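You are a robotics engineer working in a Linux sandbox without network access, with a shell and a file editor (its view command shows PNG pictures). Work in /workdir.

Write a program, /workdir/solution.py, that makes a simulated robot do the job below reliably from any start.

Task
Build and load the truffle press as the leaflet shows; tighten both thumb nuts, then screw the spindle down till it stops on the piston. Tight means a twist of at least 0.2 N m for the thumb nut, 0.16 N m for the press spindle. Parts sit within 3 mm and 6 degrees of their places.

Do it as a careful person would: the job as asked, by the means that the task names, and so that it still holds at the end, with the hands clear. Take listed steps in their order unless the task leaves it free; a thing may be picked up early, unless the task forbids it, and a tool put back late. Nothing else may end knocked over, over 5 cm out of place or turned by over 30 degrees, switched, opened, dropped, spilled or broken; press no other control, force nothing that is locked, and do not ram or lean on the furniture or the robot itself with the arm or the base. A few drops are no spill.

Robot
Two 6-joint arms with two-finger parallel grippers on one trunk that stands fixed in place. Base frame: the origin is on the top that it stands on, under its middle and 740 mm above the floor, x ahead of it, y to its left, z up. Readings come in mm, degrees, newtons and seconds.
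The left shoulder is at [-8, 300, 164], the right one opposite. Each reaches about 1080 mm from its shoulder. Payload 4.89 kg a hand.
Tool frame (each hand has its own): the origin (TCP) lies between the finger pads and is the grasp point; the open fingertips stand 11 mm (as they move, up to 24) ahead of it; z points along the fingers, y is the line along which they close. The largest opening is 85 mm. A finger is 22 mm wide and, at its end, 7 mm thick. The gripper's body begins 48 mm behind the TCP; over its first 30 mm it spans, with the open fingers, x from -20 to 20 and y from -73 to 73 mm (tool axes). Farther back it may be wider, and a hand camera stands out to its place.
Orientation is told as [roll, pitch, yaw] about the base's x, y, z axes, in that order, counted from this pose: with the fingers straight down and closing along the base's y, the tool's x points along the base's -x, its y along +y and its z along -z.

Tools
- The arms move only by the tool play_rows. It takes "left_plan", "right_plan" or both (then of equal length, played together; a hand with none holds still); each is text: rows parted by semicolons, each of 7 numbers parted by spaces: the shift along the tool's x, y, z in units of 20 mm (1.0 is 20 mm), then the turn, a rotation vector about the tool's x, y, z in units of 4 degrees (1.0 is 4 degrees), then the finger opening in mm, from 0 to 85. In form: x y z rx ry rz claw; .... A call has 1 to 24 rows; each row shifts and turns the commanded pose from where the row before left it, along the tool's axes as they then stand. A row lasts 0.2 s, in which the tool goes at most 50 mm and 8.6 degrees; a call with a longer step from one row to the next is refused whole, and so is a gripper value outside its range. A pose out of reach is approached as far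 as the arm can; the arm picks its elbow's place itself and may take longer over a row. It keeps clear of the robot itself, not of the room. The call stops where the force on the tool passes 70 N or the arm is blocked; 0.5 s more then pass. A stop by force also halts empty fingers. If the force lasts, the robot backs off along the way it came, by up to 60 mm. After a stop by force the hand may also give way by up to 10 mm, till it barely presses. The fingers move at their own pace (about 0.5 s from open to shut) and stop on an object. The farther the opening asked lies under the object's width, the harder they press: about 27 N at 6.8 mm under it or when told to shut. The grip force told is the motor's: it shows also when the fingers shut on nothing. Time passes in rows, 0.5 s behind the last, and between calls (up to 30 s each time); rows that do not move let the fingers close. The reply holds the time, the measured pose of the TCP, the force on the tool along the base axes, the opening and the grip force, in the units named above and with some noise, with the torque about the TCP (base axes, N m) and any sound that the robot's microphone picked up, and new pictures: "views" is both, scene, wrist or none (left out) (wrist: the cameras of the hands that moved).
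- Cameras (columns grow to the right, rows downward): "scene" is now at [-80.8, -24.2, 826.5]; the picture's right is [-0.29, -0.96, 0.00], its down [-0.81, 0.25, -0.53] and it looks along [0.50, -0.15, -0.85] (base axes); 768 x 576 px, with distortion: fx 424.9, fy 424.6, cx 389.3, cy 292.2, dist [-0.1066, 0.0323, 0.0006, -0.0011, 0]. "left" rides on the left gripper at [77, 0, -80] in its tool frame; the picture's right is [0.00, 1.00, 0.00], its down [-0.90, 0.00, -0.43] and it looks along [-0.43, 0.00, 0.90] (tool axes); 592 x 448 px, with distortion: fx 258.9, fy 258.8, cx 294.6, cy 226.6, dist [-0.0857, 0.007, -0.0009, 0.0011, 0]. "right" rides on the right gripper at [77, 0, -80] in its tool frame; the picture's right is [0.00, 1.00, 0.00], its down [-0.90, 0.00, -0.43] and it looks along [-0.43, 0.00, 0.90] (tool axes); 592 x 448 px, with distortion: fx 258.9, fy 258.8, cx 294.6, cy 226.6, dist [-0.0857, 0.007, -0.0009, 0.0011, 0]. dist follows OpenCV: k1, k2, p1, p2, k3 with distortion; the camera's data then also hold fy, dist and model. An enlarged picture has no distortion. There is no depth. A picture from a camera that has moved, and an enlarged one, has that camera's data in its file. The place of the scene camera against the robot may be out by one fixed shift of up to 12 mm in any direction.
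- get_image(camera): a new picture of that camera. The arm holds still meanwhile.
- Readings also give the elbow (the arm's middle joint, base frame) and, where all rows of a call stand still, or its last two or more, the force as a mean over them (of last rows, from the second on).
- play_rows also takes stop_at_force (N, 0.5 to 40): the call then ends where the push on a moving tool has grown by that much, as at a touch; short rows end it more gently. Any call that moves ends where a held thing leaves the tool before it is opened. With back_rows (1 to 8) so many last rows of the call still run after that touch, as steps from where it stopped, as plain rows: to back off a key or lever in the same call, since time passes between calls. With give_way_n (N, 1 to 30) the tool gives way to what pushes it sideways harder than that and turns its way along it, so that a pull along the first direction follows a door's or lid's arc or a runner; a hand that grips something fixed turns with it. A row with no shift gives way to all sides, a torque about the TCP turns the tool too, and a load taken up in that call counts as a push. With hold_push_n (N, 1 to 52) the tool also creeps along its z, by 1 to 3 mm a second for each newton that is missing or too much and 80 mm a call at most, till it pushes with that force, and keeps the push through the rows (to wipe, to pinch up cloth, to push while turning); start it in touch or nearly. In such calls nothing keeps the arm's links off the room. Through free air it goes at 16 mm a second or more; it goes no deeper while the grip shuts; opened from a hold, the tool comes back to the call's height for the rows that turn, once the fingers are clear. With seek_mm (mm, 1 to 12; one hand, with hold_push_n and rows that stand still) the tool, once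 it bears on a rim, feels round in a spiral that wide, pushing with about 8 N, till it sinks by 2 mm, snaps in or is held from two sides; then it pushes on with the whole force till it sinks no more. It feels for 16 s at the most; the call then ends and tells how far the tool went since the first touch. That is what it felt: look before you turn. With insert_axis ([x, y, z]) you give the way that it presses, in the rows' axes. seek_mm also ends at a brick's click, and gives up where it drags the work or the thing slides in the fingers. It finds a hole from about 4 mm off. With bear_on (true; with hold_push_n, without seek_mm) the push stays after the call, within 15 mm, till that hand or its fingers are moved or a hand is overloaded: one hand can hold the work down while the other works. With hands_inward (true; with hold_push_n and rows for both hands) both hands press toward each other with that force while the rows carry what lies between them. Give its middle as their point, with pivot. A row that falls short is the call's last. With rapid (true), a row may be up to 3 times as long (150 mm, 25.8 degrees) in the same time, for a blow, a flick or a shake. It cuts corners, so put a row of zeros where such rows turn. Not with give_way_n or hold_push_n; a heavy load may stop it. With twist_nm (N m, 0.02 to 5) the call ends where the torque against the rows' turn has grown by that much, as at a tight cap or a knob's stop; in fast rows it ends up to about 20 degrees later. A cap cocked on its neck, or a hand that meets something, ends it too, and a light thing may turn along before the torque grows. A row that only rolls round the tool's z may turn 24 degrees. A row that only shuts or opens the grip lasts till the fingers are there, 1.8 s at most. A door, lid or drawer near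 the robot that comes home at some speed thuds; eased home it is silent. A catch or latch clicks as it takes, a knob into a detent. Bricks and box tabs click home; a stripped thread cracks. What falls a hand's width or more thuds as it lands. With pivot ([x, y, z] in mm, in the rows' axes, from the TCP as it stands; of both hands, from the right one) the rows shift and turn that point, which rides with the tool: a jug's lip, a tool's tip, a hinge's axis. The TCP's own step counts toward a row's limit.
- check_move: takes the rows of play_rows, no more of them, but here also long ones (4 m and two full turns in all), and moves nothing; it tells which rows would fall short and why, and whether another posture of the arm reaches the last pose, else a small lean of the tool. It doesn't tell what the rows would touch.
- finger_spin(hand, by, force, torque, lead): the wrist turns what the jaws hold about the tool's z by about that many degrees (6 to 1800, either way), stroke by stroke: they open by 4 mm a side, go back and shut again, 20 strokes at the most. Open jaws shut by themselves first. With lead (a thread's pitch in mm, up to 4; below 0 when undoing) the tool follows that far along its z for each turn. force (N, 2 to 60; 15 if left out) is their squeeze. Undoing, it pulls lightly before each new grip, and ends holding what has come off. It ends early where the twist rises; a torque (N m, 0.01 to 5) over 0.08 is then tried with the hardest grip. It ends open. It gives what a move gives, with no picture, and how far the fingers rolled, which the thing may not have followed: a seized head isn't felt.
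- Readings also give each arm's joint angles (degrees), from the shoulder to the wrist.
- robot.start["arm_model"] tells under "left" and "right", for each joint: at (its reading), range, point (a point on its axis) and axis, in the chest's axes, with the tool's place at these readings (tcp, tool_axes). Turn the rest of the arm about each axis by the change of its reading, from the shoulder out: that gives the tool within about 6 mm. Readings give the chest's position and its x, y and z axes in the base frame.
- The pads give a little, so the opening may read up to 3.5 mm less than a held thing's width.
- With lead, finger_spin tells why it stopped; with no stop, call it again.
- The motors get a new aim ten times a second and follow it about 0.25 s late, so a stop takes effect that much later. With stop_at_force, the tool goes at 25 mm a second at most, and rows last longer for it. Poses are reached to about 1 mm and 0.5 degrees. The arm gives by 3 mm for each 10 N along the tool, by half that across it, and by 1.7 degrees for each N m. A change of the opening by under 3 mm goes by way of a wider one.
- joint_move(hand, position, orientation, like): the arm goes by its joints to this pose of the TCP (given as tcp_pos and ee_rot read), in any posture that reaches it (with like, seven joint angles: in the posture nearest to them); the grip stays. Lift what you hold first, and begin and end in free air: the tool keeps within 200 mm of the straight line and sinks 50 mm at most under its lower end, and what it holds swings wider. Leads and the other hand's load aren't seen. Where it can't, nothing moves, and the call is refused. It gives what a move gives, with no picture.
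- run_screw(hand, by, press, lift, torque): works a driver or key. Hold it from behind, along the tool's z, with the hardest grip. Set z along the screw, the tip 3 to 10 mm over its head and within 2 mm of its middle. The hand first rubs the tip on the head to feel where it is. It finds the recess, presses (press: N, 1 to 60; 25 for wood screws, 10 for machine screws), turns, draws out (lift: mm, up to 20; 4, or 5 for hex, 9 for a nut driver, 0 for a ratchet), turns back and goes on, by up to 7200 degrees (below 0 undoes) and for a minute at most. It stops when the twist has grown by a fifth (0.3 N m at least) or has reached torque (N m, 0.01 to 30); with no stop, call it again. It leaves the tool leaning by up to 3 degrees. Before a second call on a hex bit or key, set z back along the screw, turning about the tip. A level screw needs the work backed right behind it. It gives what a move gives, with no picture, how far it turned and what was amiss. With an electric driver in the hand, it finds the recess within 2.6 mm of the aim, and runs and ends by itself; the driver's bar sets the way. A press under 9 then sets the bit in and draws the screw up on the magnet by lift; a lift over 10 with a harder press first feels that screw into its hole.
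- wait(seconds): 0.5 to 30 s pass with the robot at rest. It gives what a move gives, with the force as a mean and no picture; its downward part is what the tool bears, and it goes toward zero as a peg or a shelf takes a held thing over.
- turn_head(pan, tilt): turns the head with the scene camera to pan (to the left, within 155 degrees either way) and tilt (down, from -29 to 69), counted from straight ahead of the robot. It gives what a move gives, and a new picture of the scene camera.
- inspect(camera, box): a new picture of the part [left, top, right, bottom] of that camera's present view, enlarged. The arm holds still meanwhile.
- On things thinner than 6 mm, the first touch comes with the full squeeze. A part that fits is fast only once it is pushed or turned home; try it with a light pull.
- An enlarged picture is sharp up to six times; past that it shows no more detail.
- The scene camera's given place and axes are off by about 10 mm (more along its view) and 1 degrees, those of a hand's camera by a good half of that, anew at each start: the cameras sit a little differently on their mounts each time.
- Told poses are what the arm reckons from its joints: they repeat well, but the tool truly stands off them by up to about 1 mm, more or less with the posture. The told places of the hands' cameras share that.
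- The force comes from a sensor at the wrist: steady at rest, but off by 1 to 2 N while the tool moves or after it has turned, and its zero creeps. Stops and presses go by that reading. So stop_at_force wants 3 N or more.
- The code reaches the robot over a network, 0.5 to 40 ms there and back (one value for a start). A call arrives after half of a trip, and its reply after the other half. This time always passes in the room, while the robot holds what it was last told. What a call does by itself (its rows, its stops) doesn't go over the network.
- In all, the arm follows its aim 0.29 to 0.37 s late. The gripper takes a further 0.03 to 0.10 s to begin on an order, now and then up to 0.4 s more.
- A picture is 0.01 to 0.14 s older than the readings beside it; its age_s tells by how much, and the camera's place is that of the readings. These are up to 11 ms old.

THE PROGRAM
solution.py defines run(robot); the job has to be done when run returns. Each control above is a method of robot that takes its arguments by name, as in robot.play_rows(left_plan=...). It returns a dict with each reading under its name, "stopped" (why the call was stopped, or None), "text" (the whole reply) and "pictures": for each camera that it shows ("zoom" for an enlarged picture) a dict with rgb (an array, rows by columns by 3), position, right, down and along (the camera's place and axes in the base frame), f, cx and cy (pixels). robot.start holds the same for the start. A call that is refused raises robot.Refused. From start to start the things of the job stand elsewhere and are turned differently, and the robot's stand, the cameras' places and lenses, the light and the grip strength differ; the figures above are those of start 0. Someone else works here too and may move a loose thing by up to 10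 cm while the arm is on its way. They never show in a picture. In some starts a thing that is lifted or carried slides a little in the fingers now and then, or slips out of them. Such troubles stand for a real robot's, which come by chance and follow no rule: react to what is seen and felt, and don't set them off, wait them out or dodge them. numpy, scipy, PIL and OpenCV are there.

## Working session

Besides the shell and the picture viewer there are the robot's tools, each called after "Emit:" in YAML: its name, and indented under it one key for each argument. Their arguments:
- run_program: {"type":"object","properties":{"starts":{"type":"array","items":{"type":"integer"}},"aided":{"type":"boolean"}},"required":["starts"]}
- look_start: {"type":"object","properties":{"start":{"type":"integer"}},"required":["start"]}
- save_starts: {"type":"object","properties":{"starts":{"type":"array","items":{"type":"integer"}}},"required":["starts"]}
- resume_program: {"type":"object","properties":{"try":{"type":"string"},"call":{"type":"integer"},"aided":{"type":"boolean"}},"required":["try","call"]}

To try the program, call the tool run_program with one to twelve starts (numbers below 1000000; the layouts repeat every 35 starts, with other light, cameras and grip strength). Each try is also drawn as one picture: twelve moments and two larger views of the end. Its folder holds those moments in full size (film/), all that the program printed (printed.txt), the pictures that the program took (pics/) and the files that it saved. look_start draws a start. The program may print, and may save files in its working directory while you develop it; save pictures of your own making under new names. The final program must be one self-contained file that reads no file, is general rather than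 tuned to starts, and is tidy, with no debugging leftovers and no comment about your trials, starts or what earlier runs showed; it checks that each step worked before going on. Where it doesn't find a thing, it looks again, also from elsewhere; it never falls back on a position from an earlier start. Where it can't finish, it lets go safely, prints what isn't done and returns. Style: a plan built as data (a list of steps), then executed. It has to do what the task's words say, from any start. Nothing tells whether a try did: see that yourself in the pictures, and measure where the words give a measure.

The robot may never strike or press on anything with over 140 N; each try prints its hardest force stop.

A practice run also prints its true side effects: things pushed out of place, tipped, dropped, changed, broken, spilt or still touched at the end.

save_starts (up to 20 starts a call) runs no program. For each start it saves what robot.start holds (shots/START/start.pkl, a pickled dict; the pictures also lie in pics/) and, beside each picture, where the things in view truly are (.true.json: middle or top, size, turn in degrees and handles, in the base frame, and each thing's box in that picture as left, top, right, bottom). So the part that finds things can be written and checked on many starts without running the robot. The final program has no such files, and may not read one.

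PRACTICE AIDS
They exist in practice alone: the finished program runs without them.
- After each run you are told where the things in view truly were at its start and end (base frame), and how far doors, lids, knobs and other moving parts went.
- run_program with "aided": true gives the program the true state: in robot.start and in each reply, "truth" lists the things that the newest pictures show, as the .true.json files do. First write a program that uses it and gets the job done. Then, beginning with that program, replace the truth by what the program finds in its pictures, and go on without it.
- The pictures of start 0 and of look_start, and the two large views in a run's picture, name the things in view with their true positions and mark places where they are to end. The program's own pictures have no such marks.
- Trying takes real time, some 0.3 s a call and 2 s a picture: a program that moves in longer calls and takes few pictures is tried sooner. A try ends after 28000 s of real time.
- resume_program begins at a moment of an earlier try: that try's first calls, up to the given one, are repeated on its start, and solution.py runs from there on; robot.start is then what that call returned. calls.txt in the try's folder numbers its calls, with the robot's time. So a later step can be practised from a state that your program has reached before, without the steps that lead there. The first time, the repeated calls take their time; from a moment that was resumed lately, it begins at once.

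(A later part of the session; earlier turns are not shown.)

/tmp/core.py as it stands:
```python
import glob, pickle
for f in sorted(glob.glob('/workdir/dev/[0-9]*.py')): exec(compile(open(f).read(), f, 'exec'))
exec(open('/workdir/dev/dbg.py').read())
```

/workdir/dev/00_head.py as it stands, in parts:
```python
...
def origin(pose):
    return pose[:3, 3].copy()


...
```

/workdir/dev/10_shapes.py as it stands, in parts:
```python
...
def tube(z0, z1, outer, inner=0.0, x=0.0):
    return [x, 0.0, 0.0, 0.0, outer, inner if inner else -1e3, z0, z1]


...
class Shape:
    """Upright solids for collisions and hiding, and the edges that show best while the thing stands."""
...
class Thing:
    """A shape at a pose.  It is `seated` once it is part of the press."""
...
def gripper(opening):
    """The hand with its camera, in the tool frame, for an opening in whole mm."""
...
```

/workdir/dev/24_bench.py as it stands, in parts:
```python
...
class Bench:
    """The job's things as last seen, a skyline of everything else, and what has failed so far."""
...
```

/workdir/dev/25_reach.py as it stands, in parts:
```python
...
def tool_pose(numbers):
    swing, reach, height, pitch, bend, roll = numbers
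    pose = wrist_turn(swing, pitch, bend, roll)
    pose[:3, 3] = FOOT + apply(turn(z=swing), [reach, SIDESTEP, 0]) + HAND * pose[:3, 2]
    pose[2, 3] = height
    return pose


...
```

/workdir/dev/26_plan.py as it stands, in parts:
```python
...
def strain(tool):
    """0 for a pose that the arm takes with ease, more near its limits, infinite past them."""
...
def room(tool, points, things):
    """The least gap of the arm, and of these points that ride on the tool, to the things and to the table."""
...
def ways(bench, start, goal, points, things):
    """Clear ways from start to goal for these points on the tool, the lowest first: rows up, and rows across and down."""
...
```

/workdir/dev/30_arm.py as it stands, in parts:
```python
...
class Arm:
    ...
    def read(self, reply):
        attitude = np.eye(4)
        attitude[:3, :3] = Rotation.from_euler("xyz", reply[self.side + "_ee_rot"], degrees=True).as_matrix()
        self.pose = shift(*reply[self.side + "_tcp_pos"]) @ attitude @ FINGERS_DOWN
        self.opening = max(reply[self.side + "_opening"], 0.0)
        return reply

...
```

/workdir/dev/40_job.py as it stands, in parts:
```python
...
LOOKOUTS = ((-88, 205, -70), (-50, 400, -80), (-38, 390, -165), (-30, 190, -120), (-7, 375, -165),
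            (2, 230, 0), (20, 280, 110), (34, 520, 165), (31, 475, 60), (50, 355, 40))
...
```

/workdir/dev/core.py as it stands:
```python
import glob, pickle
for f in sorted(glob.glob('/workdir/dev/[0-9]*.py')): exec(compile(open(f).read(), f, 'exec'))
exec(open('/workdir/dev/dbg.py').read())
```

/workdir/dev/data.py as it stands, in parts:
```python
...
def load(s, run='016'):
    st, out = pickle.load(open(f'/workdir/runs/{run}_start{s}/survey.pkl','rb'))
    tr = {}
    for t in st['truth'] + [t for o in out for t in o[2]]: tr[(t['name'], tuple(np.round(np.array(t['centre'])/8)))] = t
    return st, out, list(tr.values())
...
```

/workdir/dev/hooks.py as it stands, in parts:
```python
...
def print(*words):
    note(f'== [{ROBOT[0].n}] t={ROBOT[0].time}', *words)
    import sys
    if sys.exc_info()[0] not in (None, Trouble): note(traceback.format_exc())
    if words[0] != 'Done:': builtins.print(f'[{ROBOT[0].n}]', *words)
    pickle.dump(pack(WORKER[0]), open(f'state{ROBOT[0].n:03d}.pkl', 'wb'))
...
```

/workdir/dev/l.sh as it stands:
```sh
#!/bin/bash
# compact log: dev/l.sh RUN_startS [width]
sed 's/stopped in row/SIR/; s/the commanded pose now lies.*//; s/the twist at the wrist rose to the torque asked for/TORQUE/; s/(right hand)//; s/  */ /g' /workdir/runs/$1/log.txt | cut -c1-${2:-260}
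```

```bash
cd /workdir; cat dev/40_job.py dev/90_run.py
```

```text
# ---------------------------------------------------------------- handling things

# Places for looking over the table, as swing of the arm, reach of the wrist and roll of the hand.
LOOKOUTS = ((-88, 205, -70), (-50, 400, -80), (-38, 390, -165), (-30, 190, -120), (-7, 375, -165),
            (2, 230, 0), (20, 280, 110), (34, 520, 165), (31, 475, 60), (50, 355, 40))
MORE_LOOKOUTS = ((-120, 260, -60), (-75, 420, -150), (-20, 560, -120), (15, 600, -100), (55, 560, -150), (45, 640, 90))
LOOKOUT_HEIGHT = 330.0

# The share of a thing's edges that a close look must show: to settle it at once, and to count at all.
CLEAR_SIGHT, LEAST_SIGHT = 0.62, 0.33

# What a step may end with: a check that failed, or a picture that the sums can make nothing of.
MISHAPS = (Trouble, ValueError, IndexError, cv2.error)


class Handler:
    """The right arm, what it knows of the table, and what it holds."""

    def __init__(self, robot):
        self.robot, self.arm, self.bench = robot, Arm(robot, "right"), Bench()
        self.load = self.hold = None

    # -------- getting about

    def carried(self):
        """The load where the hand has it now."""
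        return self.load.at(self.arm.pose @ self.hold.held)

    def travel(self, goal, opening=None, then=()):
        """Goes to that tool pose, if there is a clear way and the arm can go on from there; tells whether it went."""
        points = laden(self.hold, self.load) if self.load else gripper(round(max(opening, self.arm.opening))).skin
        for rise, rest in itertools.islice(ways(self.bench, self.arm.aim, goal, points, self.bench.but(self.load)), 6):
            if self.arm.reaches(rise + rest + list(then)):
                if opening and abs(opening - self.arm.claw) > 1:
                    self.arm.follow(rise, rest=0)
                    self.arm.claw, rise = opening, []
                self.arm.follow(rise + rise[-1:] + rest)
                return True
        return False

    def withdraw(self, by):
        self.arm.move(backed(self.arm.aim, by), 12)

    # -------- looking

    def get_ready(self):
        """Takes the left arm out of the way, and sees roughly where the frame is before the right one swings."""
        left = Arm(self.robot, "left")
        left.move(raised(left.aim, 340), rest=1)
        left.move(shift(380, 400, 340) @ FINGERS_DOWN, rest=0)
        picture = left.ask("get_image", camera="scene")["pictures"]["scene"]
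        survey = Survey([View(picture, Camera(picture, np.eye(4)), np.eye(4))])
        self.bench.things = [Thing(Shape([tube(0, 190, 80)]), survey.likely("frame", 0, 1)[0][1].pose)]

    def survey(self):
        """Looks over the whole table, and from more places if a part is missing."""
        views = []
        for lookouts in (LOOKOUTS, MORE_LOOKOUTS):
            for swing, reach, roll in lookouts[::1 if posture(self.arm.aim)[0] < 0 else -1]:
                if self.travel(tool_pose([swing, reach, LOOKOUT_HEIGHT, 0, 90, roll]), 85):
                    views.append(self.arm.look())
            if not views:
                raise Trouble("the table can't be seen")
            self.bench.take_in(views)
            if not any(map(self.bench.missing, GRIPS)):
                return

    def measure(self, thing, leeways, others, about=None):
        """The thing's pose from a close look; each further leeway is tried only if the one before doesn't do."""
        view, best = self.arm.zoom(thing.skin, max(leeways[0][:3]) + 4), Fit(thing.pose, LEAST_SIGHT - 0.05, [])
        for leeway in leeways:
            found = locate(view, thing, leeway, others, about)
            best = found if found.support > best.support + 0.05 else best
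            if best.support > CLEAR_SIGHT:
                break
        if not best.marks:
            self.bench.doubted_things.append(thing.at(thing.pose))
            raise Trouble(f"the {thing.kind} is not where it should be")
        return best.pose

    def measure_resting(self, thing):
        yaw = 6 * (thing.kind in LONG)
        if on_its_side(thing):
            return self.measure(thing, [(8, 1.5, 10, 14, 8, 0)], self.bench.but(thing), thing.pose @ thing.shape.belly)
        top = thing.pose @ shift(z=thing.shape.height * standing(thing))
        leeways = [(10, 10, 0, 0, 0, yaw)] + [(4, 4, 5, 12, 12, yaw / 4)] * (not thing.seated)
        return self.measure(thing, leeways, self.bench.but(thing), top)

    def measure_load(self):
        """Sees how the load truly sits between the pads."""
        yaw = 6 * (self.load.kind in LONG)
        pose = self.measure(self.carried(), [(6, 1.5, 8, 1.5, 10, yaw), (14, 1.5, 14, 1.5, 24, yaw)], [], self.arm.pose)
        self.hold = self.hold._replace(held=inverse(self.arm.pose) @ pose)

    def height_below(self):
        """Feels with the shut fingertips how high the thing under them is."""
        above = self.arm.aim
        self.arm.grip(0)
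        self.arm.feel(shift(z=-40) @ above, 2.5, 4)
        height = self.arm.pose[2, 3] - tip_ahead(0)
        self.arm.move(above, 12, rest=0)
        return height

    # -------- taking and putting down

    def hover(self, options, height):
        """Goes that far short of the first of these grasps that the arm can get to, and returns it."""
        for grasp in options[:16]:
            if self.travel(backed(grasp.tool, height), grasp.opening) and self.arm.can_move(grasp.tool):
                return grasp
        return None

    def grip(self, thing, options):
        """Shuts the fingers on the thing by one of these grasps, and returns its hold."""
        grasp = self.hover(options, HOVER)
        if not grasp:
            return None
        pose = self.measure_resting(thing)
        tool, thing.pose = pose @ inverse(thing.pose) @ grasp.tool, pose
        if pose_cost(self.bench, tool, grasp.opening, thing) == np.inf or not self.arm.can_move(tool):
            self.bench.shunned_poses.append(tool)
            return None
        over = thing.skin[:, 2].max() + 12 - hand(tool, grasp.opening).skin[:, 2].min()
        self.arm.move(backed(tool, min(over, HOVER)), 22, rest=1)
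        if self.arm.feel(tool, 4, 6):
            if self.arm.pose[2, 3] - tool[2, 3] > 4:
                raise Trouble(f"something is in the way of the fingers at the {thing.kind}")
            self.withdraw(1.5)
        self.arm.grip(0)
        if abs(self.arm.opening - grasp.hold.width) > 3.5:
            self.arm.grip(grasp.opening)
            raise Trouble(f"the fingers missed the {thing.kind}")
        return grasp.hold

    def take(self, thing, options):
        self.hold = self.grip(thing, options)
        self.load = thing if self.hold else None
        if self.load and under_shoulder(self.arm.aim):
            self.withdraw(HOVER)
        return bool(self.load)

    def bring(self, goals, height, last_resorts=()):
        """Takes the load to that height over the best of the goals (cost, pose); tells which it was."""
        for goal in [pose for _, pose in ranked_goals(self.bench, self.load, self.hold, goals)[:8]] + list(last_resorts):
            tool = goal @ inverse(self.hold.held)
            if self.travel(backed(tool, height), then=[tool]):
                return goal
        raise Trouble(f"there is no way to bring the {self.load.kind} there")

    def let_go(self):
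        thing, self.load = self.load, None
        self.arm.grip(release_opening(self.hold))
        self.withdraw(45)
        return thing

    def set_down(self):
        """Puts the load on a free spot of the table, or else back where it was."""
        goal = self.bring(table_goals(self.bench.gaps(self.load), self.load, self.hold), HOVER, [self.load.pose])
        tool = goal @ inverse(self.hold.held)
        if not self.arm.feel(backed(tool, 15), 5, 8):
            self.arm.feel(shift(z=-8) @ tool, 2.5, 4)
        if self.arm.pose[2, 3] - tool[2, 3] > 16:
            self.bench.block(self.load.at(goal))
            raise Trouble(f"something is under the {self.load.kind}")
        thing = self.let_go()
        thing.pose = goal
        if lean(goal) > 3:
            self.survey()

    def shift_aside(self, thing):
        """Moves a thing to where it is easier to grip, and turns it towards the upright; tells whether it could."""
        gaps = self.bench.gaps(thing)
        if not self.take(thing, carries(self.bench, thing, any_holds(thing), lambda hold: table_goals(gaps, thing, hold))):
            return False
        self.set_down()
        return True

    def make_way(self, thing):
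        """Shifts one of the parts that keep the hand from this thing."""
        if not any(map(self.shift_aside, blockers(self.bench, thing, any_holds(thing)))):
            raise Trouble(f"the hand can't get at the {thing.kind}")

    def fetch(self, kind, goals):
        """Picks up such a part so that it can go to one of the goals."""
        for patience in (12, 40, np.inf, np.inf):
            loose = self.bench.find(kind, False)
            if not loose:
                raise Trouble(f"the {kind} is not to be seen")
            choices = [(thing, carries(self.bench, thing, working_holds(thing), lambda hold: goals)) for thing in loose]
            if any(self.take(thing, [grasp for grasp in options if grasp.cost < patience + 30 * (kind == "spindle")])
                   for thing, options in choices):
                return
            if not self.shift_aside(loose[0]):
                if any(self.take(thing, options) for thing, options in choices):
                    return
                self.make_way(loose[0])
        raise Trouble(f"the {kind} can't be gripped as it must be")

    # -------- getting out of trouble

    def free_hand(self):
        if self.arm.opening < 2:
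            self.load = None
        if self.load:
            self.set_down()
        elif self.arm.pose[2, 3] < LOOKOUT_HEIGHT:
            self.withdraw(HOVER)

    def lower_here(self):
        """The last resort with a load: straight down till something bears it."""
        if self.load:
            self.arm.feel(shift(z=-self.carried().skin[:, 2].min() - 5) @ self.arm.aim, 5, 5)
            self.let_go()

    def attempt(self, action, details):
        """Does a step; after any trouble it frees the hand, looks over the table again and tries anew."""
        for failures in range(8):
            try:
                if failures:
                    self.free_hand()
                    self.survey()
                return action(self, *details)
            except MISHAPS as trouble:
                reason = str(trouble)
                print("Trouble:", reason)
                self.bench.shunned_poses.append(self.arm.aim)
        raise Trouble(reason)

    def stand_clear(self):
        """Leaves the hand empty and well above everything."""
        for action in (self.free_hand, self.lower_here, lambda: self.arm.move(raised(self.arm.aim, 400), 25)):
            try:
                action()
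            except MISHAPS as trouble:
                print("Trouble:", trouble)


# ---------------------------------------------------------------- building the press

# Where a part goes: the part that guides it, its place along the line of the posts, and the heights of its foot:
# where it enters, where it is let go, how much higher than that is still in, where it then rests, and where it ends.
Seat = namedtuple("Seat", "kind guide x entry release slack rest end")

OVER_PRESS = 207.0


class Builder(Handler):
    """The steps of the job."""

    unsure_seat = None

    def place_frame(self):
        """Moves the frame if it stands where the hand can't come down on it; what lies in its way goes first."""
        for _ in range(8):
            self.bench.kept_clear = []
            if in_reach(self.bench.frame.middle):
                return
            self.bench.kept_clear, parts = frame_path(self.bench)
            if not parts:
                self.carry_frame(self.bench.kept_clear)
            elif not any(map(self.shift_aside, parts)):
                self.make_way(parts[0])
        raise Trouble("the frame can't be brought within reach")

    def carry_frame(self, path):
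        """Lifts the frame by a post, just off the table, and takes it slowly along that path."""
        frame = self.bench.frame
        options = [grasp for grasp in grasps(self.bench, frame, any_holds(frame)) if can_lead(self.bench, grasp, path)]
        self.hold = self.grip(frame, options)
        if not self.hold:
            return self.make_way(frame)
        try:
            if not self.arm.feel(shift(z=20) @ self.arm.aim, 2.5, 30):
                self.arm.feel(shift(z=20) @ path[-1].pose @ inverse(self.hold.held), 5, 12)
            self.arm.feel(shift(z=-28) @ self.arm.aim, 2.5, 12)
        finally:
            self.arm.grip(release_opening(self.hold) + 12)
        self.withdraw(HOVER)
        self.bench.set_frame(path[-1].pose)
        return self.survey()

    def seat_pose(self, seat, height):
        return self.bench.frame.pose @ shift(seat.x, 0, height)

    def occupant(self, seat):
        """The part that is known to be in that seat, or None."""
        place = origin(self.seat_pose(seat, seat.rest))
        return next((thing for thing in self.bench.find(seat.kind, True) if length(origin(thing.pose) - place) < 25), None)

    def measure_press(self, kind):
        """Sees where that part of the press truly is."""
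        thing = self.bench.find(kind, True)[0]
        others = [other for other in self.bench.press if other is not thing] + ([self.carried()] if self.load else [])
        pose = self.measure(thing, [(10, 10, 0, 0, 0, 6 * (kind in LONG))], others)
        self.bench.set_frame(pose @ inverse(thing.pose) @ self.bench.frame.pose)

    def insert(self, seat):
        """Fetches a part, lines it up over its seat and lowers it in."""
        goals = [(0, self.seat_pose(seat, seat.release) @ turn(z=spin))
                 for spin in range(0, 360, 180 if seat.kind in LONG else 10)]
        self.fetch(seat.kind, goals)
        goal = inverse(self.bench.frame.pose) @ self.bring(goals, OVER_PRESS - seat.release)
        for _ in range(3):
            self.measure_load()
            self.measure_press(seat.guide)
            part = self.bench.frame.pose @ goal
            if seat.kind not in LONG:
                part = part @ turn(z=heading(inverse(part) @ self.carried().pose))
            tool = part @ inverse(self.hold.held)
            if room(tool, gripper(round(self.hold.width)).skin, self.bench.but(self.load)) < -3:
                raise Trouble(f"the {seat.kind} has slid too far in the fingers")
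            self.arm.move(shift(z=OVER_PRESS - seat.release) @ tool, 4, rest=1)
            if self.feed(tool, seat):
                return
            self.arm.move(shift(z=OVER_PRESS - seat.release) @ tool, 8)
        raise Trouble(f"the {seat.kind} does not go in")

    def feed(self, tool, seat):
        """Lowers the load to that tool pose, feeling round where it catches; tells whether it got there."""
        entry = shift(z=seat.entry - seat.release + 4) @ tool
        if self.arm.feel(entry, 5, 10) and self.arm.pose[2, 3] > entry[2, 3] + 2:
            return False
        self.arm.settle(entry)
        for seeks in range(3):
            if seeks:
                self.arm.seek()
            self.arm.feel(shift(z=min(tool[2, 3] - 4 - self.arm.aim[2, 3], 0)) @ self.arm.aim, 1.8, 8)
            if self.arm.pose[2, 3] - tool[2, 3] < seat.slack:
                return True
        return False

    def sits(self, thing, seat, low, high):
        """Looks where the part is.  It counts as seated if its foot is between those heights of the seat."""
        expected = thing.at(self.seat_pose(seat, (low + high) / 2))
        leeways = [(3, 3, 6 + (high - low) / 2, 1.5, 1.5, 0), (5, 5, 14, 8, 8, 0)]
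        thing.pose = self.measure(expected, leeways, [other for other in self.bench.press if other is not thing])
        goal = self.seat_pose(seat, np.clip(thing.pose[2, 3], low, high))
        off = difference(goal @ thing.shape.belly, thing.pose @ thing.shape.belly)
        thing.seated = length(off[:2]) < 5 and abs(off[2]) < 6 and length(off[3:]) < 5
        if thing.seated:
            thing.pose = goal
        return thing.seated

    def look_in_seat(self, seat):
        """Sees anew what the seat holds; a part that is there but sits askew counts as loose."""
        self.bench.things = self.bench.but(self.occupant(seat))
        thing = Thing(SHAPES[seat.kind], self.seat_pose(seat, seat.release), seat.kind)
        self.bench.things.insert(0, thing)
        if not self.hover(grasps(self.bench, thing, upright_holds(seat.kind)), 50):
            raise Trouble("there is no way to look into the press")
        try:
            self.sits(thing, seat, seat.end, seat.rest)
        except Trouble:
            self.bench.things.remove(thing)

    def put_in(self, seat):
        if seat is self.unsure_seat or self.bench.missing(seat.kind):
            self.look_in_seat(seat)
        if not self.occupant(seat):
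            self.insert(seat)
            self.unsure_seat = seat
            if not self.sits(self.let_go(), seat, seat.rest, seat.rest):
                raise Trouble(f"the {seat.kind} does not sit right")
        self.unsure_seat = None

    def screw_home(self, seat, pitch, torque):
        """Turns the part from above till it is tight, proves the twist with a slow turn, and feels how far down it is."""
        if seat is self.unsure_seat:
            self.put_in(seat)
        thing, self.unsure_seat = self.occupant(seat), seat
        if not self.grip(thing, grasps(self.bench, thing, upright_holds(seat.kind))):
            raise Trouble(f"the {seat.kind} can't be gripped from above")
        tight = False
        for _ in range(6):
            turned, risen = self.arm.spin(900, pitch, torque)
            thing.pose = shift(z=-min(pitch * turned / 360, thing.pose[2, 3] - seat.end)) @ thing.pose
            if risen:
                self.arm.grip(0)
                tight = self.arm.meets_twist(torque)
            if tight:
                break
        self.arm.grip(GRIPS[seat.kind][0] + 14)
        self.withdraw(45)
        if not tight:
            raise Trouble(f"the {seat.kind} does not get tight")
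        if abs(self.height_below() - thing.shape.height - seat.end) > 2.7:
            raise Trouble(f"the {seat.kind} has not gone all the way down")
        thing.pose, self.unsure_seat = self.seat_pose(seat, seat.end), None


# ---------------------------------------------------------------- the plan

NUTS = [Seat("nut", "crossbar", x, 190, 185.4, 2.6, 185.4, 180) for x in POSTS]
SPINDLE = Seat("spindle", "crossbar", 0, 180, 173, 3.5, 173, 158)

# Each step: what it brings about, how it is done, and with what.  A thread is given by its pitch and a twist in N m.
PLAN = [
    ("left hand out of the way", Builder.get_ready),
    ("parts found", Builder.survey),
    ("frame within reach", Builder.place_frame),
    ("catch cup in the ring", Builder.put_in, Seat("cup", "frame", 0, 20, 16, 2, 16, 16)),
    ("die holder over the posts", Builder.put_in, Seat("holder", "frame", 0, 166, 56, 3, 56, 56)),
    ("die in its holder", Builder.put_in, Seat("die", "holder", 0, 74, 68.5, 1.5, 60, 60)),
    ("barrel on the die", Builder.put_in, Seat("barrel", "holder", 0, 76, 64, 3, 64, 64)),
    ("paste roll in the barrel", Builder.put_in, Seat("roll", "barrel", 0, 144, 105, 10, 76, 76)),
    ("piston on the roll", Builder.put_in, Seat("piston", "barrel", 0, 144, 134, 4, 134, 134)),
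    ("crossbar on the posts", Builder.put_in, Seat("crossbar", "frame", 0, 190, 166, 3, 166, 166)),
    ("first thumb nut on its stud", Builder.put_in, NUTS[0]),
    ("first thumb nut tight", Builder.screw_home, NUTS[0], 0.8, 0.3),
    ("second thumb nut on its stud", Builder.put_in, NUTS[1]),
    ("second thumb nut tight", Builder.screw_home, NUTS[1], 0.8, 0.3),
    ("spindle in the crossbar", Builder.put_in, SPINDLE),
    ("spindle down on the piston", Builder.screw_home, SPINDLE, 3, 0.25),
]


def run(robot):
    builder = Builder(robot)
    for done, (name, action, *details) in enumerate(PLAN):
        try:
            builder.attempt(action, details)
        except Trouble as trouble:
            print(f"Giving up, as {trouble}. Not done:", "; ".join(name for name, *_ in PLAN[done:]))
            break
        print("Done:", name)
    builder.stand_clear()
```

```bash
cd /workdir; cat dev/hooks.py | head -120; dev/l.sh 030_start13 200 | head -30; for s in 1 11 13 14 16 17; do echo == $s; grep -c . runs/030_start$s/log.txt; grep -i -E "trouble|leant" runs/030_start$s/log.txt | cut -c1-200; done
```

```text
# ---- development hooks: log every call and every fit, save the state after each step
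ROBOT = [None]
def truth_of(thing):
    T = [t for t in ROBOT[0].truth if t['name'] == TRUE[thing.kind]]
    if not T: return ''
    t = min(T, key=lambda t: length(thing.middle - t['centre']))
    return f"err {thing.middle - t['centre']} true tilt {t['tilt']} yaw {t['yaw']}"
def keep_view(v):
    return dict(png=cv2.imencode('.png', v.rgb)[1], pic={'f': v.focal[0], 'fy': v.focal[1], 'cx': v.centre[0], 'cy': v.centre[1], 'dist': v.distortion}, tool=v.in_the_way[0].pose, opening=WORKER[0].arm.opening,
                mount=v.camera.mount, error=v.camera.error.copy())
_locate = locate
def locate(view, thing, leeway, others=(), about=None):
    f = _locate(view, thing, leeway, others, about); t = thing.at(f.pose); inhand = about is WORKER[0].arm.pose
    note(f"   FIT[{ROBOT[0].n}] {thing.kind}{' inhand' if inhand else ''} s{f.support:.2f} d{difference(thing.pose, f.pose) if not inhand else difference(about, f.pose @ inverse(thing.pose) @ about)} at {six(f.pose)}", truth_of(t))
    draw(view, [t], f'v{ROBOT[0].n:03d}_{thing.kind}.jpg')
    with open('fits.pkl', 'ab') as out:
        pickle.dump(dict(n=ROBOT[0].n, view=keep_view(view), kind=thing.kind, pose=thing.pose, leeway=leeway, others=[(o.kind, o.pose) for o in others], about=about, inhand=inhand, found=f.pose, support=f.support,
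                         truth=[q for q in ROBOT[0].truth if q['name'] == TRUE[thing.kind]]), out)
    return f
_take_in = Bench.take_in
def take_in(self, views, *a):
    t0 = time.process_time()
    pickle.dump([({'rgb': v.rgb, 'f': v.focal[0], 'fy': v.focal[1], 'cx': v.centre[0], 'cy': v.centre[1], 'dist': v.distortion}, v.in_the_way[0].pose) for v in views] + [pack(WORKER[0])], open(f'survey{ROBOT[0].n:03d}.pkl', 'wb'))
    _take_in(self, views, *a)
    note(f'   SURVEY[{ROBOT[0].n}] {len(views)} views {time.process_time() - t0:.0f}s cam', views[0].camera.error, '; '.join(f"{t.kind} {np.round(t.middle).astype(int)}" + (f' t{lean(t.pose):.0f}' if lean(t.pose) > 2 else '') for t in self.things if not t.seated or t.kind == 'frame'))
Bench.take_in = take_in
def pack(w):
    return dict(things=[(t.kind, t.pose, t.seated) for t in w.bench.things], heights=zlib.compress(w.bench.heights.tobytes()), error=w.arm.camera.error, mount=w.arm.camera.mount,
                calibrated=w.arm.camera.calibrated, aim=w.arm.aim, claw=w.arm.claw, n=ROBOT[0].n)
def unpack(w, st):
    w.bench.things = []
    for k, T, seated in st['things']: t = Thing(SHAPES[k], T, k); t.seated = seated; w.bench.things.append(t)
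    w.bench.heights = np.frombuffer(zlib.decompress(st['heights']), np.float32).reshape(CELLS).copy()
    w.arm.camera.error, w.arm.camera.calibrated, w.arm.aim, w.arm.claw = st['error'], st['calibrated'], st['aim'], st['claw']
WORKER = [None]
_init = Builder.__init__
def init(self, robot):
    _init(self, robot); WORKER[0] = self
Builder.__init__ = init
import builtins
def print(*words):
    note(f'== [{ROBOT[0].n}] t={ROBOT[0].time}', *words)
    import sys
    if sys.exc_info()[0] not in (None, Trouble): note(traceback.format_exc())
    if words[0] != 'Done:': builtins.print(f'[{ROBOT[0].n}]', *words)
    pickle.dump(pack(WORKER[0]), open(f'state{ROBOT[0].n:03d}.pkl', 'wb'))
_run = run
def run(robot):
    ROBOT[0] = robot = Logged(robot)
    try: (work if 'work' in globals() else _run)(robot)
    except Exception:
        note(traceback.format_exc()); builtins.print(traceback.format_exc()[-150:])
    builtins.print('cpu %.0f' % time.process_time(), 'steps', sum('Done:' in l for l in LOG))
def go_on(w, first):
    for name, action, *details in PLAN[first:]:
        w.attempt(action, details); print('Done:', name)
    w.stand_clear()
def tr(*kinds):
    for t in ROBOT[0].truth:
        if t['name'] in [TRUE[k] for k in kinds]: note('   TRUTH', t['name'], t['centre'], t['yaw'], t['tilt'])
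def resumed(robot):
    st = pickle.loads(base64.b64decode(STATE))
    robot.start = {**robot.start, 'pictures': robot.get_image(camera='right')['pictures']}; robot.n = st['n'] + 1
    w = Builder(robot); unpack(w, st)
    return w
 [1] 1.3 play_r3 [474.3 -25.9 339.9] [-0.1 -0.1 0.0] F[0.4 0.5 0.5] M[-0.05 0.07 0.0] o85.3 g0.1 
 [2] 3.9 play_r10 [380.1 398.6 339.6] [-0.2 -0.2 0.0] F[0.3 0.6 0.7] M[-0.09 0.04 -0.01] o85.3 g0.1 
== [3] t=3.9 Done: left hand out of the way
 [5] 8.0 play_r12 [200.7 -620.7 329.5] [0.0 0.2 -17.9] F[0.5 -0.3 -0.8] M[0.04 0.06 0.0] o85.3 g0.0 
== [6] t=8.0 Trouble: the frame is not to be seen
 [7] 18.8 play_r10 [200.7 -620.6 405.2] [0.0 0.2 -17.9] F[0.3 0.4 -1.5] M[-0.05 0.03 -0.01] o85.3 g0.1 
 [9] 21.1 play_r8 [201.0 -620.4 329.8] [0.0 0.2 -17.9] F[0.3 -0.2 -0.7] M[0.02 0.04 0.0] o85.3 g0.0 
 [12] 24.7 play_r14 [419.8 -640.4 330.1] [-0.3 -0.1 30.0] F[0.2 0.3 0.8] M[-0.05 0.02 0.02] o85.3 g0.0 
 [15] 29.0 play_r18 [449.6 -554.9 330.6] [-0.2 -0.2 126.7] F[0.4 -0.1 2.8] M[0.0 0.02 0.04] o85.3 g0.2 
 [18] 31.9 play_r11 [291.3 -399.5 330.1] [0.1 0.0 89.9] F[0.8 0.1 2.4] M[-0.02 0.1 0.03] o85.3 g0.0 
 [21] 35.5 play_r14 [448.9 -332.8 330.5] [-0.1 0.2 158.2] F[0.5 0.1 3.3] M[-0.03 0.05 0.03] o85.3 g0.1 
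 [24] 41.1 play_r24 [285.1 -277.9 330.5] [-0.2 0.1 2.0] F[0.8 0.2 -0.4] M[-0.02 0.1 0.0] o85.3 g0.2 
 [25] 42.0 play_r1 [285.1 -277.9 330.5] [-0.2 0.1 2.0] F[0.6 0.3 -0.3] M[-0.04 0.08 0.0] o85.3 g0.1 
 [28] 46.1 play_r17 [277.7 -198.5 330.5] [-0.1 -0.1 -90.0] F[0.2 -0.4 -2.5] M[0.05 0.02 -0.02] o85.3 g0.0 
 [31] 49.0 play_r11 [416.2 -18.0 330.7] [-0.1 0.2 -131.1] F[0.2 -0.2 -3.6] M[0.04 0.02 -0.03] o85.3 g0.1 
 [34] 53.4 play_r18 [398.3 -60.6 330.4] [-0.1 0.1 -29.0] F[0.5 0.2 -0.6] M[-0.01 0.07 0.0] o85.3 g0.1 
 [37] 56.4 play_r11 [185.8 -62.2 329.8] [0.0 -0.3 10.0] F[0.4 0.1 0.2] M[-0.01 0.05 0.0] o85.3 g0.0 
 SURVEY[38] 10 views 43s cam [ 0.83 -1.62 4.53 -0.3 0.46 -0.53] frame [ 350 -285 95]; holder [ 263 -101 9]; stand [ 410 -425 20]; piston [ 289 -407 12]; barrel [ 496 -168 40]; cup [494 57 13]; die [ 5
 [40] 88.6 play_r8 [185.8 -62.2 329.8] [0.0 -0.3 10.0] F[0.4 -0.3 0.4] M[0.04 0.05 0.01] o85.3 g0.1 
 [43] 92.0 play_r13 [398.2 -61.3 330.1] [-0.1 -0.1 -28.8] F[-0.2 0.0 -1.0] M[0.01 -0.05 0.0] o85.3 g0.0 
 [46] 96.4 play_r18 [416.4 -18.1 330.2] [0.0 0.1 -131.0] F[-0.1 -0.6 -3.6] M[0.09 -0.03 -0.03] o85.3 g0.0 
 [49] 99.4 play_r11 [276.7 -197.7 329.8] [0.0 -0.1 -90.1] F[-0.1 0.3 -2.9] M[-0.03 -0.02 -0.01] o85.3 g0.1 
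 [52] 104.0 play_r19 [284.6 -277.7 329.8] [0.1 0.1 2.1] F[0.6 0.1 0.1] M[-0.01 0.08 0.01] o85.3 g0.0 
 [55] 109.6 play_r24 [448.5 -332.9 330.5] [0.2 -0.1 157.8] F[0.2 0.1 3.2] M[-0.03 0.01 0.04] o85.3 g0.0 
 [56] 110.9 play_r3 [448.5 -332.9 330.5] [0.2 -0.1 157.8] F[0.3 0.1 3.5] M[-0.03 0.03 0.04] o85.3 g0.0 
 [59] 114.4 play_r14 [291.8 -399.2 329.7] [0.2 -0.2 90.3] F[0.6 0.2 2.8] M[-0.02 0.07 0.03] o85.3 g0.0 
 [62] 117.6 play_r12 [449.1 -555.0 330.5] [-0.2 0.1 126.8] F[0.5 0.4 3.3] M[-0.06 0.05 0.04] o85.3 g0.2 
 [65] 122.0 play_r18 [419.5 -640.6 330.1] [-0.2 0.2 30.2] F[0.4 -0.1 0.9] M[0.01 0.06 0.02] o85.3 g0.0 
 [68] 125.1 play_r12 [201.3 -619.6 330.0] [0.1 0.0 -18.1] F[0.2 0.0 -0.3] M[0.0 0.01 0.01] o85.3 g0.0 
 SURVEY[69] 10 views 9s cam [ 0.83 -1.62 4.53 -0.3 0.46 -0.53] frame [ 350 -285 95]; stand [ 410 -425 20]; holder [ 262 -101 9]; piston [ 289 -407 12]; barrel [ 496 -168 40]; cup [494 57 13]; die [ 52
== 1
301
== 11
280
== 13
362
== [6] t=8.0 Trouble: the frame is not to be seen
== [80] t=152.3 Trouble: what the hand held has slipped out
== [281] t=479.8 Trouble: what the hand held has slipped out
== 14
287
== 16
272
== [124] t=219.0 Trouble: the fingers missed the roll
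== 17
304
  [195] 348.4 play_r24  [259.6 -188.9 170.0] [0.0 20.0 79.9] F[0.7 4.1 -0.3] M[-0.55 -0.18 -0.01] o28.8 g34.9 the right upper arm leant on something, up to 5 N
== [273] t=617.7 Trouble: what the hand held has slipped out
```

```bash
cd /workdir; cat dev/dbg.py | head -120; ls runs/030_start13 | head -30; cat /tmp/sv.py
```

```text
# ---- development only
import pickle, time, os, traceback, base64, zlib
np.set_printoptions(precision=2, suppress=True, linewidth=170)
LOG = []
def note(*words):
    LOG.append(' '.join(str(w) for w in words))
    with open('log.txt', 'a') as f: f.write(LOG[-1] + '\n')
class Logged:
    def __init__(s, robot, n=0):
        s._r = robot; s.start = robot.start; s.Refused = robot.Refused; s.n = n; s.truth = []; s.time = 0
    def __getattr__(s, name):
        def call(**kw):
            r = getattr(s._r, name)(**kw); s.n += 1; s.truth = r.get('truth') or s.truth
            if 'right_tcp_pos' in r:
                s.time = r['time']; s.last = r
                h = 'left' if 'left_plan' in kw else 'right'
                extra = [l for l in r['text'].split('\n') if not l.startswith(('left_', 'right_', 'time', 'chest', 'head', 'right joints', 'left joints'))]
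                extra = ' | '.join(extra).replace('the force on the tool changed by as much as was asked', 'TOUCH')
                opts = {k: (np.round(v, 2).tolist() if isinstance(v, list) else v) for k, v in kw.items() if not k.endswith('_plan') and k != 'hand'}
                n = kw.get(h + '_plan', '').count(';') + 1
                note(f"  [{s.n}] {r['time']} {name[:6]}{n} {opts or ''} {r[h+'_tcp_pos']} {r[h+'_ee_rot']} F{r[h+'_contact_force']} M{r[h+'_moment']} o{r[h+'_opening']} g{r[h+'_grip_force']}".replace(', ', ' '), extra)
            elif name == 'check_move' and 'short' in r['text']: note(f'  [{s.n}] check', r['text'][:150])
            return r
        return call
def draw(view, things, name=None):
    im = view.rgb.copy()
    for t in things:
        P, _ = outline(view, t)
        for u in view.project(apply(t.pose, P)):
            cv2.circle(im, tuple(int(round(c * 16)) for c in u), 12, (255, 0, 255), -1, cv2.LINE_AA, 4)
    if name: cv2.imwrite(name, im[..., ::-1])
    return im
def six(T):
    return np.r_[T[:3, 3], Rotation.from_matrix(T[:3, :3]).as_euler('xyz', degrees=True)]
TRUE = {'frame': 'press frame', 'cup': 'catch cup', 'holder': 'die holder', 'die': 'brass die', 'barrel': 'press barrel', 'roll': 'chilled paste roll', 'piston': 'press piston',
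        'crossbar': 'press crossbar', 'nut': 'thumb nut', 'spindle': 'press spindle', 'stand': 'spindle holder'}
def true_pose(t, kind):
    T = shift(*t['centre']) @ turn(z=t['yaw'])
    if kind == 'spindle': T = T @ turn(x=t['tilt'])
    return T @ shift(*-SHAPES[kind].middle)
calls.txt
film
film.png
fits.pkl
log.txt
pics
printed.txt
solution.py
state003.pkl
state006.pkl
state069.pkl
state080.pkl
state136.pkl
state159.pkl
state179.pkl
state199.pkl
state221.pkl
state255.pkl
state281.pkl
state336.pkl
state357.pkl
state376.pkl
state441.pkl
state460.pkl
state479.pkl
state497.pkl
survey006.pkl
survey038.pkl
survey069.pkl
survey113.pkl
exec(open('/tmp/core.py').read())
cv2.setNumThreads(1)
def load_survey(path):
    d = pickle.load(open(path, 'rb')); st = d[-1]
    cam = Camera.__new__(Camera); cam.mount, cam.error, cam.calibrated = st['mount'], st['error'].copy(), st['calibrated']
    return cam, [View(p, cam, T, [hand(T, 85)]) for p, T in d[:-1]], st
def bench_of(st):
    B = Bench()
    for k, T, seated in st['things']: t = Thing(SHAPES[k], T, k); t.seated = seated; B.things.append(t)
    B.heights = np.frombuffer(zlib.decompress(st['heights']), np.float32).reshape(CELLS).copy()
    return B
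```

```bash
cd /workdir; cat > /tmp/t60.py <<'E'
exec(open('/tmp/core.py').read())
import sys
st = pickle.load(open('runs/030_start13/state003.pkl','rb'))
print([(k, origin(T)) for k,T,s in st['things']], origin(st['aim']))
B = Bench(); B.things=[Thing(Shape([tube(0,190,80)]), st['things'][0][1])]
aim = tool_pose([-88,205,330,0,90,-70])
for swing, reach, roll in LOOKOUTS:
    goal = tool_pose([swing, reach, 330, 0, 90, roll])
    pts = gripper(85).skin
    w = list(itertools.islice(ways(B, aim, goal, pts, B.things), 2))
    print(swing, reach, roll, len(w), room(goal, pts[:0], B.things), strain(goal))
E
python3 /tmp/t60.py; ls shots | tr '\n' ' '
```

```text
[(None, array([ 334., -292.,    0.]))] [ 290.5 -766.   296.1]
-88 205 -70 2 10.556390159897319 0.0
-50 400 -80 0 -1.802273247567058 0.0
-38 390 -165 0 17.914853131163426 0.0
-30 190 -120 0 30.0 0.0
-7 375 -165 0 30.0 0.0
2 230 0 0 30.0 0.0
20 280 110 0 30.0 0.0
34 520 165 0 30.0 0.0
31 475 60 0 30.0 0.0
50 355 40 0 30.0 0.0
0 1 10 11 12 13 14 15 16 17 18 19 2 3 4 5 6 7 8 9 
```

View /workdir/start0/pics/000_scene.png

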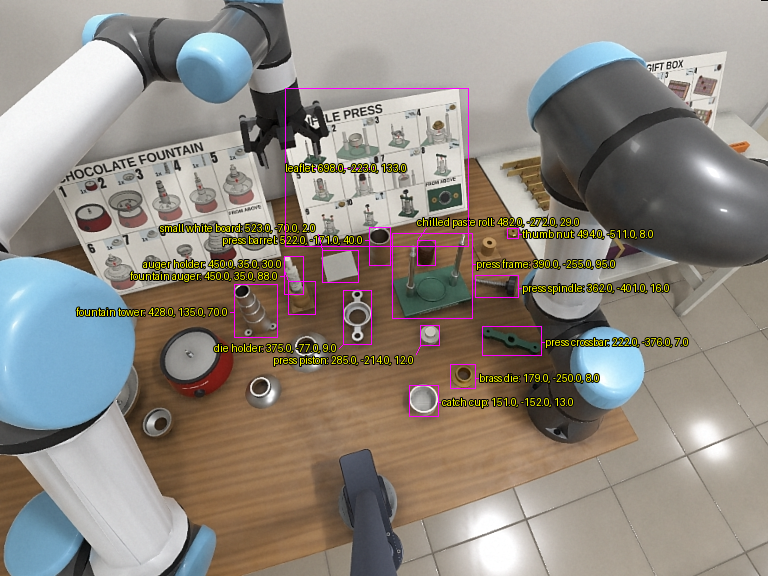

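```bash
cd /workdir; dev/l.sh 030_start17 330 | grep -n -B8 -A6 "leant" | cut -c1-330; dev/l.sh 030_start17 420 | grep SURVEY; grep -l leant runs/*/log.txt | while read f; do echo $f $(grep -c leant $f); done; dev/l.sh 030_start1 420 | grep SURVEY | cut -c1-120
```

```text
144-== [183] t=326.6 Done: piston on the roll
145- [185] 331.0 play_r1 [368.6 -447.2 236.6] [0.1 0.5 89.6] F[-0.1 -0.1 -1.0] M[0.01 0.01 -0.01] o32.0 g0.1 
146- [186] 336.5 play_r24 [244.1 -468.4 102.2] [-0.2 20.0 -47.1] F[-1.1 -4.1 -2.5] M[0.73 0.19 -0.15] o52.0 g0.0 
147- [187] 337.5 play_r2 [244.1 -468.4 102.2] [-0.2 19.9 -47.1] F[-1.7 -4.0 -2.3] M[0.7 0.1 -0.17] o52.0 g0.0 
148- FIT[189] crossbar s0.77 d[-0.3 -0.39 0. 0. 0. -0.11] at [ 243.59 -467.71 0. 0. 0. 113. ] err [0.59 0.29 0. ] true tilt 0 yaw -67.0
149- [191] 339.1 play_r4 [244.5 -468.4 48.1] [0.1 19.9 -47.0] F[-1.5 -3.9 -2.3] M[0.69 0.14 -0.16] o52.0 g0.1 
150- [192] 341.2 play_r7 {'stop_at_force': 6} [245.1 -468.6 28.1] [0.0 19.9 -47.0] F[-0.2 -0.2 0.4] M[0.0 -0.06 -0.01] o52.0 g0.1 
151- [193] 342.4 play_r2 [245.1 -468.6 28.2] [0.0 19.9 -47.0] F[0.4 0.0 0.3] M[0.03 0.01 -0.01] o29.6 g34.7 
152: [195] 348.4 play_r24 [259.6 -188.9 170.0] [0.0 20.0 79.9] F[0.7 4.1 -0.3] M[-0.55 -0.18 -0.01] o28.8 g34.9 the right upper arm leant on something, up to 5 N
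153- [196] 350.0 play_r5 [260.1 -189.2 103.9] [0.0 19.9 79.9] F[0.3 4.4 -0.8] M[-0.63 -0.21 0.01] o28.8 g34.4 
154- [197] 353.4 play_r14 {'stop_at_force': 8} [260.4 -188.7 43.7] [0.0 20.1 79.9] F[0.0 0.6 -0.2] M[-0.09 0.03 0.0] o28.8 g35.1 
155- [198] 355.6 play_r11 {'stop_at_force': 4} [260.3 -188.6 28.9] [0.0 20.0 79.9] F[0.1 -0.1 -1.9] M[0.01 0.02 -0.01] o28.8 g35.1 SIR 9 : TOUCH; 
156- [199] 356.9 play_r2 [260.3 -188.6 28.9] [0.0 19.9 79.9] F[0.2 -0.4 0.2] M[0.04 0.04 -0.01] o40.3 g0.1 
157- [200] 358.9 play_r7 [260.0 -188.7 73.6] [0.0 19.9 79.9] F[0.1 -0.1 -0.2] M[0.0 0.0 0.0] o40.3 g0.0 
158- [202] 360.1 play_r1 [259.8 -188.9 100.3] [-0.1 19.9 79.9] F[0.5 -0.1 -0.4] M[-0.01 0.09 -0.04] o40.3 g0.1 
 SURVEY[34] 10 views 42s cam [-5.1 0.14 -3.64 -0.38 0.22 -0.35] frame [ 368 -448 95]; stand [ 460 -425 20]; piston [ 184 -341 12]; holder [166 -38 9]; crossbar [ 243 -468 7]; nut [ 543 -491 8]; nut [ 312 -279 8]; barrel [ 417 -193 40]; die [ 197 -152 8]; cup [ 503 -209 13]; roll [ 381 -103 32] t3; spindle [ 515 -396 18] t79
 SURVEY[306] 10 views 8s cam [-5.1 0.14 -3.64 -0.38 0.22 -0.35] frame [ 368 -449 95]; stand [ 460 -424 20]; nut [ 336 -313 8]; spindle [ 516 -397 17] t79
runs/019_start1/log.txt 2
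runs/023_start1/log.txt 1
runs/023_start15/log.txt 1
runs/024_start1/log.txt 4
runs/025_start1/log.txt 7
runs/030_start17/log.txt 1
 SURVEY[25] 7 views 38s cam [-0.27 -0.1 9.34 0.01 -0.24 -0.25] frame [ 201 -433 95]; piston [ 372 -358 12]; holder [ 364
 SURVEY[104] 10 views 10s cam [-0.27 -0.1 9.34 0.01 -0.24 -0.25] frame [ 357 -406 95]; piston [ 520 -350 12]; holder [ 3
```

```bash
cd /workdir; for f in runs/*/log.txt; do if grep -q "left the tool" $f; then echo "== $f"; grep -B2 "left the tool" $f | cut -c1-260 | sed 's/  */ /g; s/the commanded pose.*//' | tail -6; fi; done | cut -c1-230 | tail -70; grep -h leant runs/023_start15/log.txt | cut -c1-200
```

```text
== runs/018_start0/log.txt
 [95] 165.9 play_r9 {'stop_at_force': 6} [200.6 -130.1 32.7] [0.1 0.0 -0.2] F[0.1 0.1 0.0] M[-0.02 0.02 0.03] o55.4 g0.1 
 [96] 167.2 play_r2 [200.8 -129.9 32.8] [0.1 0.0 -0.2] F[0.0 0.0 0.0] M[0.0 0.01 0.01] o32.8 g27.0 
 [99] 169.5 play_r24 [201.1 -129.9 237.0] [0.4 -0.3 0.0] F[-0.2 0.3 0.0] M[-0.04 -0.01 -0.01] o0.0 g21.2 stopped in row 8 (right hand): the held thing left the tool; 
== runs/019_start9/log.txt
 [138] 221.9 play_r9 {'stop_at_force': 6} [474.2 -75.3 80.0] [-0.6 -1.9 90.3] F[0.5 0.3 0.0] M[-0.05 0.07 0.0] o60.4 g0.0 
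 [139] 223.2 play_r2 [474.2 -74.9 82.5] [-0.8 -2.0 90.3] F[1.6 -0.9 5.2] M[-0.02 0.15 -0.01] o34.4 g28.2 
 [142] 224.4 play_r18 [474.3 -74.8 104.1] [-0.7 -2.1 90.3] F[0.6 0.2 0.2] M[-0.03 0.07 -0.01] o0.0 g24.1 stopped in row 3 (right hand): the held thing left the tool; 
== runs/025_start1/log.txt
 [36] 112.6 play_r18 [206.0 -376.3 209.9] [1.8 39.4 15.0] F[1.2 6.4 -1.8] M[0.34 0.01 -0.1] o6.7 g30.8 stops so far: 1, the hardest at 70 N | stopped in row 4 (right hand): the force on the tool passed its limit at 70 N (the readi
 [38] 115.2 play_r8 [209.7 -376.6 226.4] [-0.8 40.0 13.6] F[0.5 0.0 0.3] M[0.01 0.01 -0.01] o0.0 g24.3 stops so far: 1, the hardest at 70 N | stopped in row 8 (right hand): the held thing left the tool; 
--
 [520] 1243.3 play_r13 {'stop_at_force': 6} [300.2 -229.5 61.9] [-0.1 -0.1 90.0] F[0.4 0.1 -0.1] M[-0.01 0.07 0.01] o72.5 g0.0 stops so far: 1, the hardest at 70 N
 [521] 1245.3 play_r2 [300.1 -229.4 62.0] [-0.1 0.0 90.0] F[0.1 0.2 0.6] M[-0.04 0.03 0.0] o49.2 g29.7 stops so far: 1, the hardest at 70 N
 [523] 1248.0 play_r24 [300.1 -229.1 136.9] [0.0 0.1 76.8] F[-0.1 0.1 0.1] M[-0.04 0.0 0.0] o0.0 g25.5 stops so far: 1, the hardest at 70 N | stopped in row 8 (right hand): the held thing left the tool; 
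== runs/026_start11/log.txt
== [136] t=354.7 Trouble: the cup has slid too far in the fingers
 [138] 361.7 play_r24 [395.5 -318.9 257.6] [-3.0 1.2 -54.0] F[0.7 -0.5 -1.7] M[0.07 0.08 0.03] o54.7 g26.8 
 [139] 366.8 play_r24 [380.4 -388.9 119.4] [-0.2 -6.0 180.0] F[-3.6 -0.1 2.0] M[0.01 -0.47 -0.08] o0.0 g20.3 heard: thud | stopped in row 24 (right hand): the held thing left the tool; 
== runs/026_start13/log.txt
 [668] 1119.5 play_r13 {'stop_at_force': 6} [265.3 -142.0 34.3] [0.4 -0.2 -130.0] F[0.2 0.2 0.1] M[-0.03 0.03 0.01] o69.3 g0.0 
 [669] 1121.4 play_r2 [265.4 -142.0 34.5] [0.4 -0.2 -130.0] F[0.2 -0.1 0.5] M[0.01 0.01 0.0] o46.0 g40.5 
 [671] 1123.8 play_r10 [264.7 -140.9 108.3] [0.1 0.2 -130.0] F[0.5 -0.3 -0.7] M[0.04 0.06 -0.02] o0.0 g29.7 stopped in row 8 (right hand): the held thing left the tool; 
== runs/030_start13/log.txt
 [78] 149.4 play_r2 [495.3 56.6 31.3] [0.0 -0.1 39.8] F[0.1 0.0 0.2] M[0.01 0.0 -0.01] o55.6 g40.6 
 [80] 152.3 play_r23 [494.7 5.4 238.8] [0.1 -0.3 39.8] F[0.0 0.4 0.0] M[-0.04 -0.02 -0.02] o0.0 g33.0 heard: thud | stopped in row 10 (right hand): the held thing left the tool; 
--
 [278] 475.0 play_r7 {'stop_at_force': 6} [209.2 -159.9 25.3] [0.2 -0.2 99.0] F[0.1 0.1 -0.1] M[-0.01 0.02 0.0] o52.1 g0.0 
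 [279] 476.9 play_r2 [209.2 -159.9 25.3] [0.2 -0.2 98.9] F[0.1 0.2 0.1] M[-0.02 -0.03 -0.01] o29.6 g40.7 
 [281] 479.8 play_r21 [255.7 -184.4 231.6] [0.3 -0.3 79.2] F[0.0 -0.2 -1.3] M[0.05 0.0 -0.01] o0.0 g32.8 heard: thud | stopped in row 12 (right hand): the held thing left the tool; 
== runs/030_start17/log.txt
 [270] 611.5 play_r7 {'stop_at_force': 6} [312.3 -278.8 26.8] [-0.1 0.2 0.1] F[0.3 0.1 -0.2] M[-0.04 0.05 -0.01] o49.9 g0.1 
 [271] 613.4 play_r2 [312.3 -278.9 26.9] [-0.1 0.2 0.1] F[0.2 -0.1 -0.4] M[-0.01 0.03 -0.01] o28.0 g34.6 
 [273] 617.7 play_r24 [353.4 -349.2 233.5] [0.0 0.1 -62.9] F[0.3 -2.7 -1.7] M[0.43 0.14 -0.01] o0.0 g27.6 heard: thud | stopped in row 17 (right hand): the held thing left the tool; 
  [350] 1015.5 play_r22  [474.1 -366.0 136.6] [-0.5 53.5 -7.3] F[-1.7 0.3 -0.8] M[-0.01 -0.07 0.0] o69.3 g0.1 the right wrist leant on something, up to 59 N | hardest press of base, trunk or arm so fa
```

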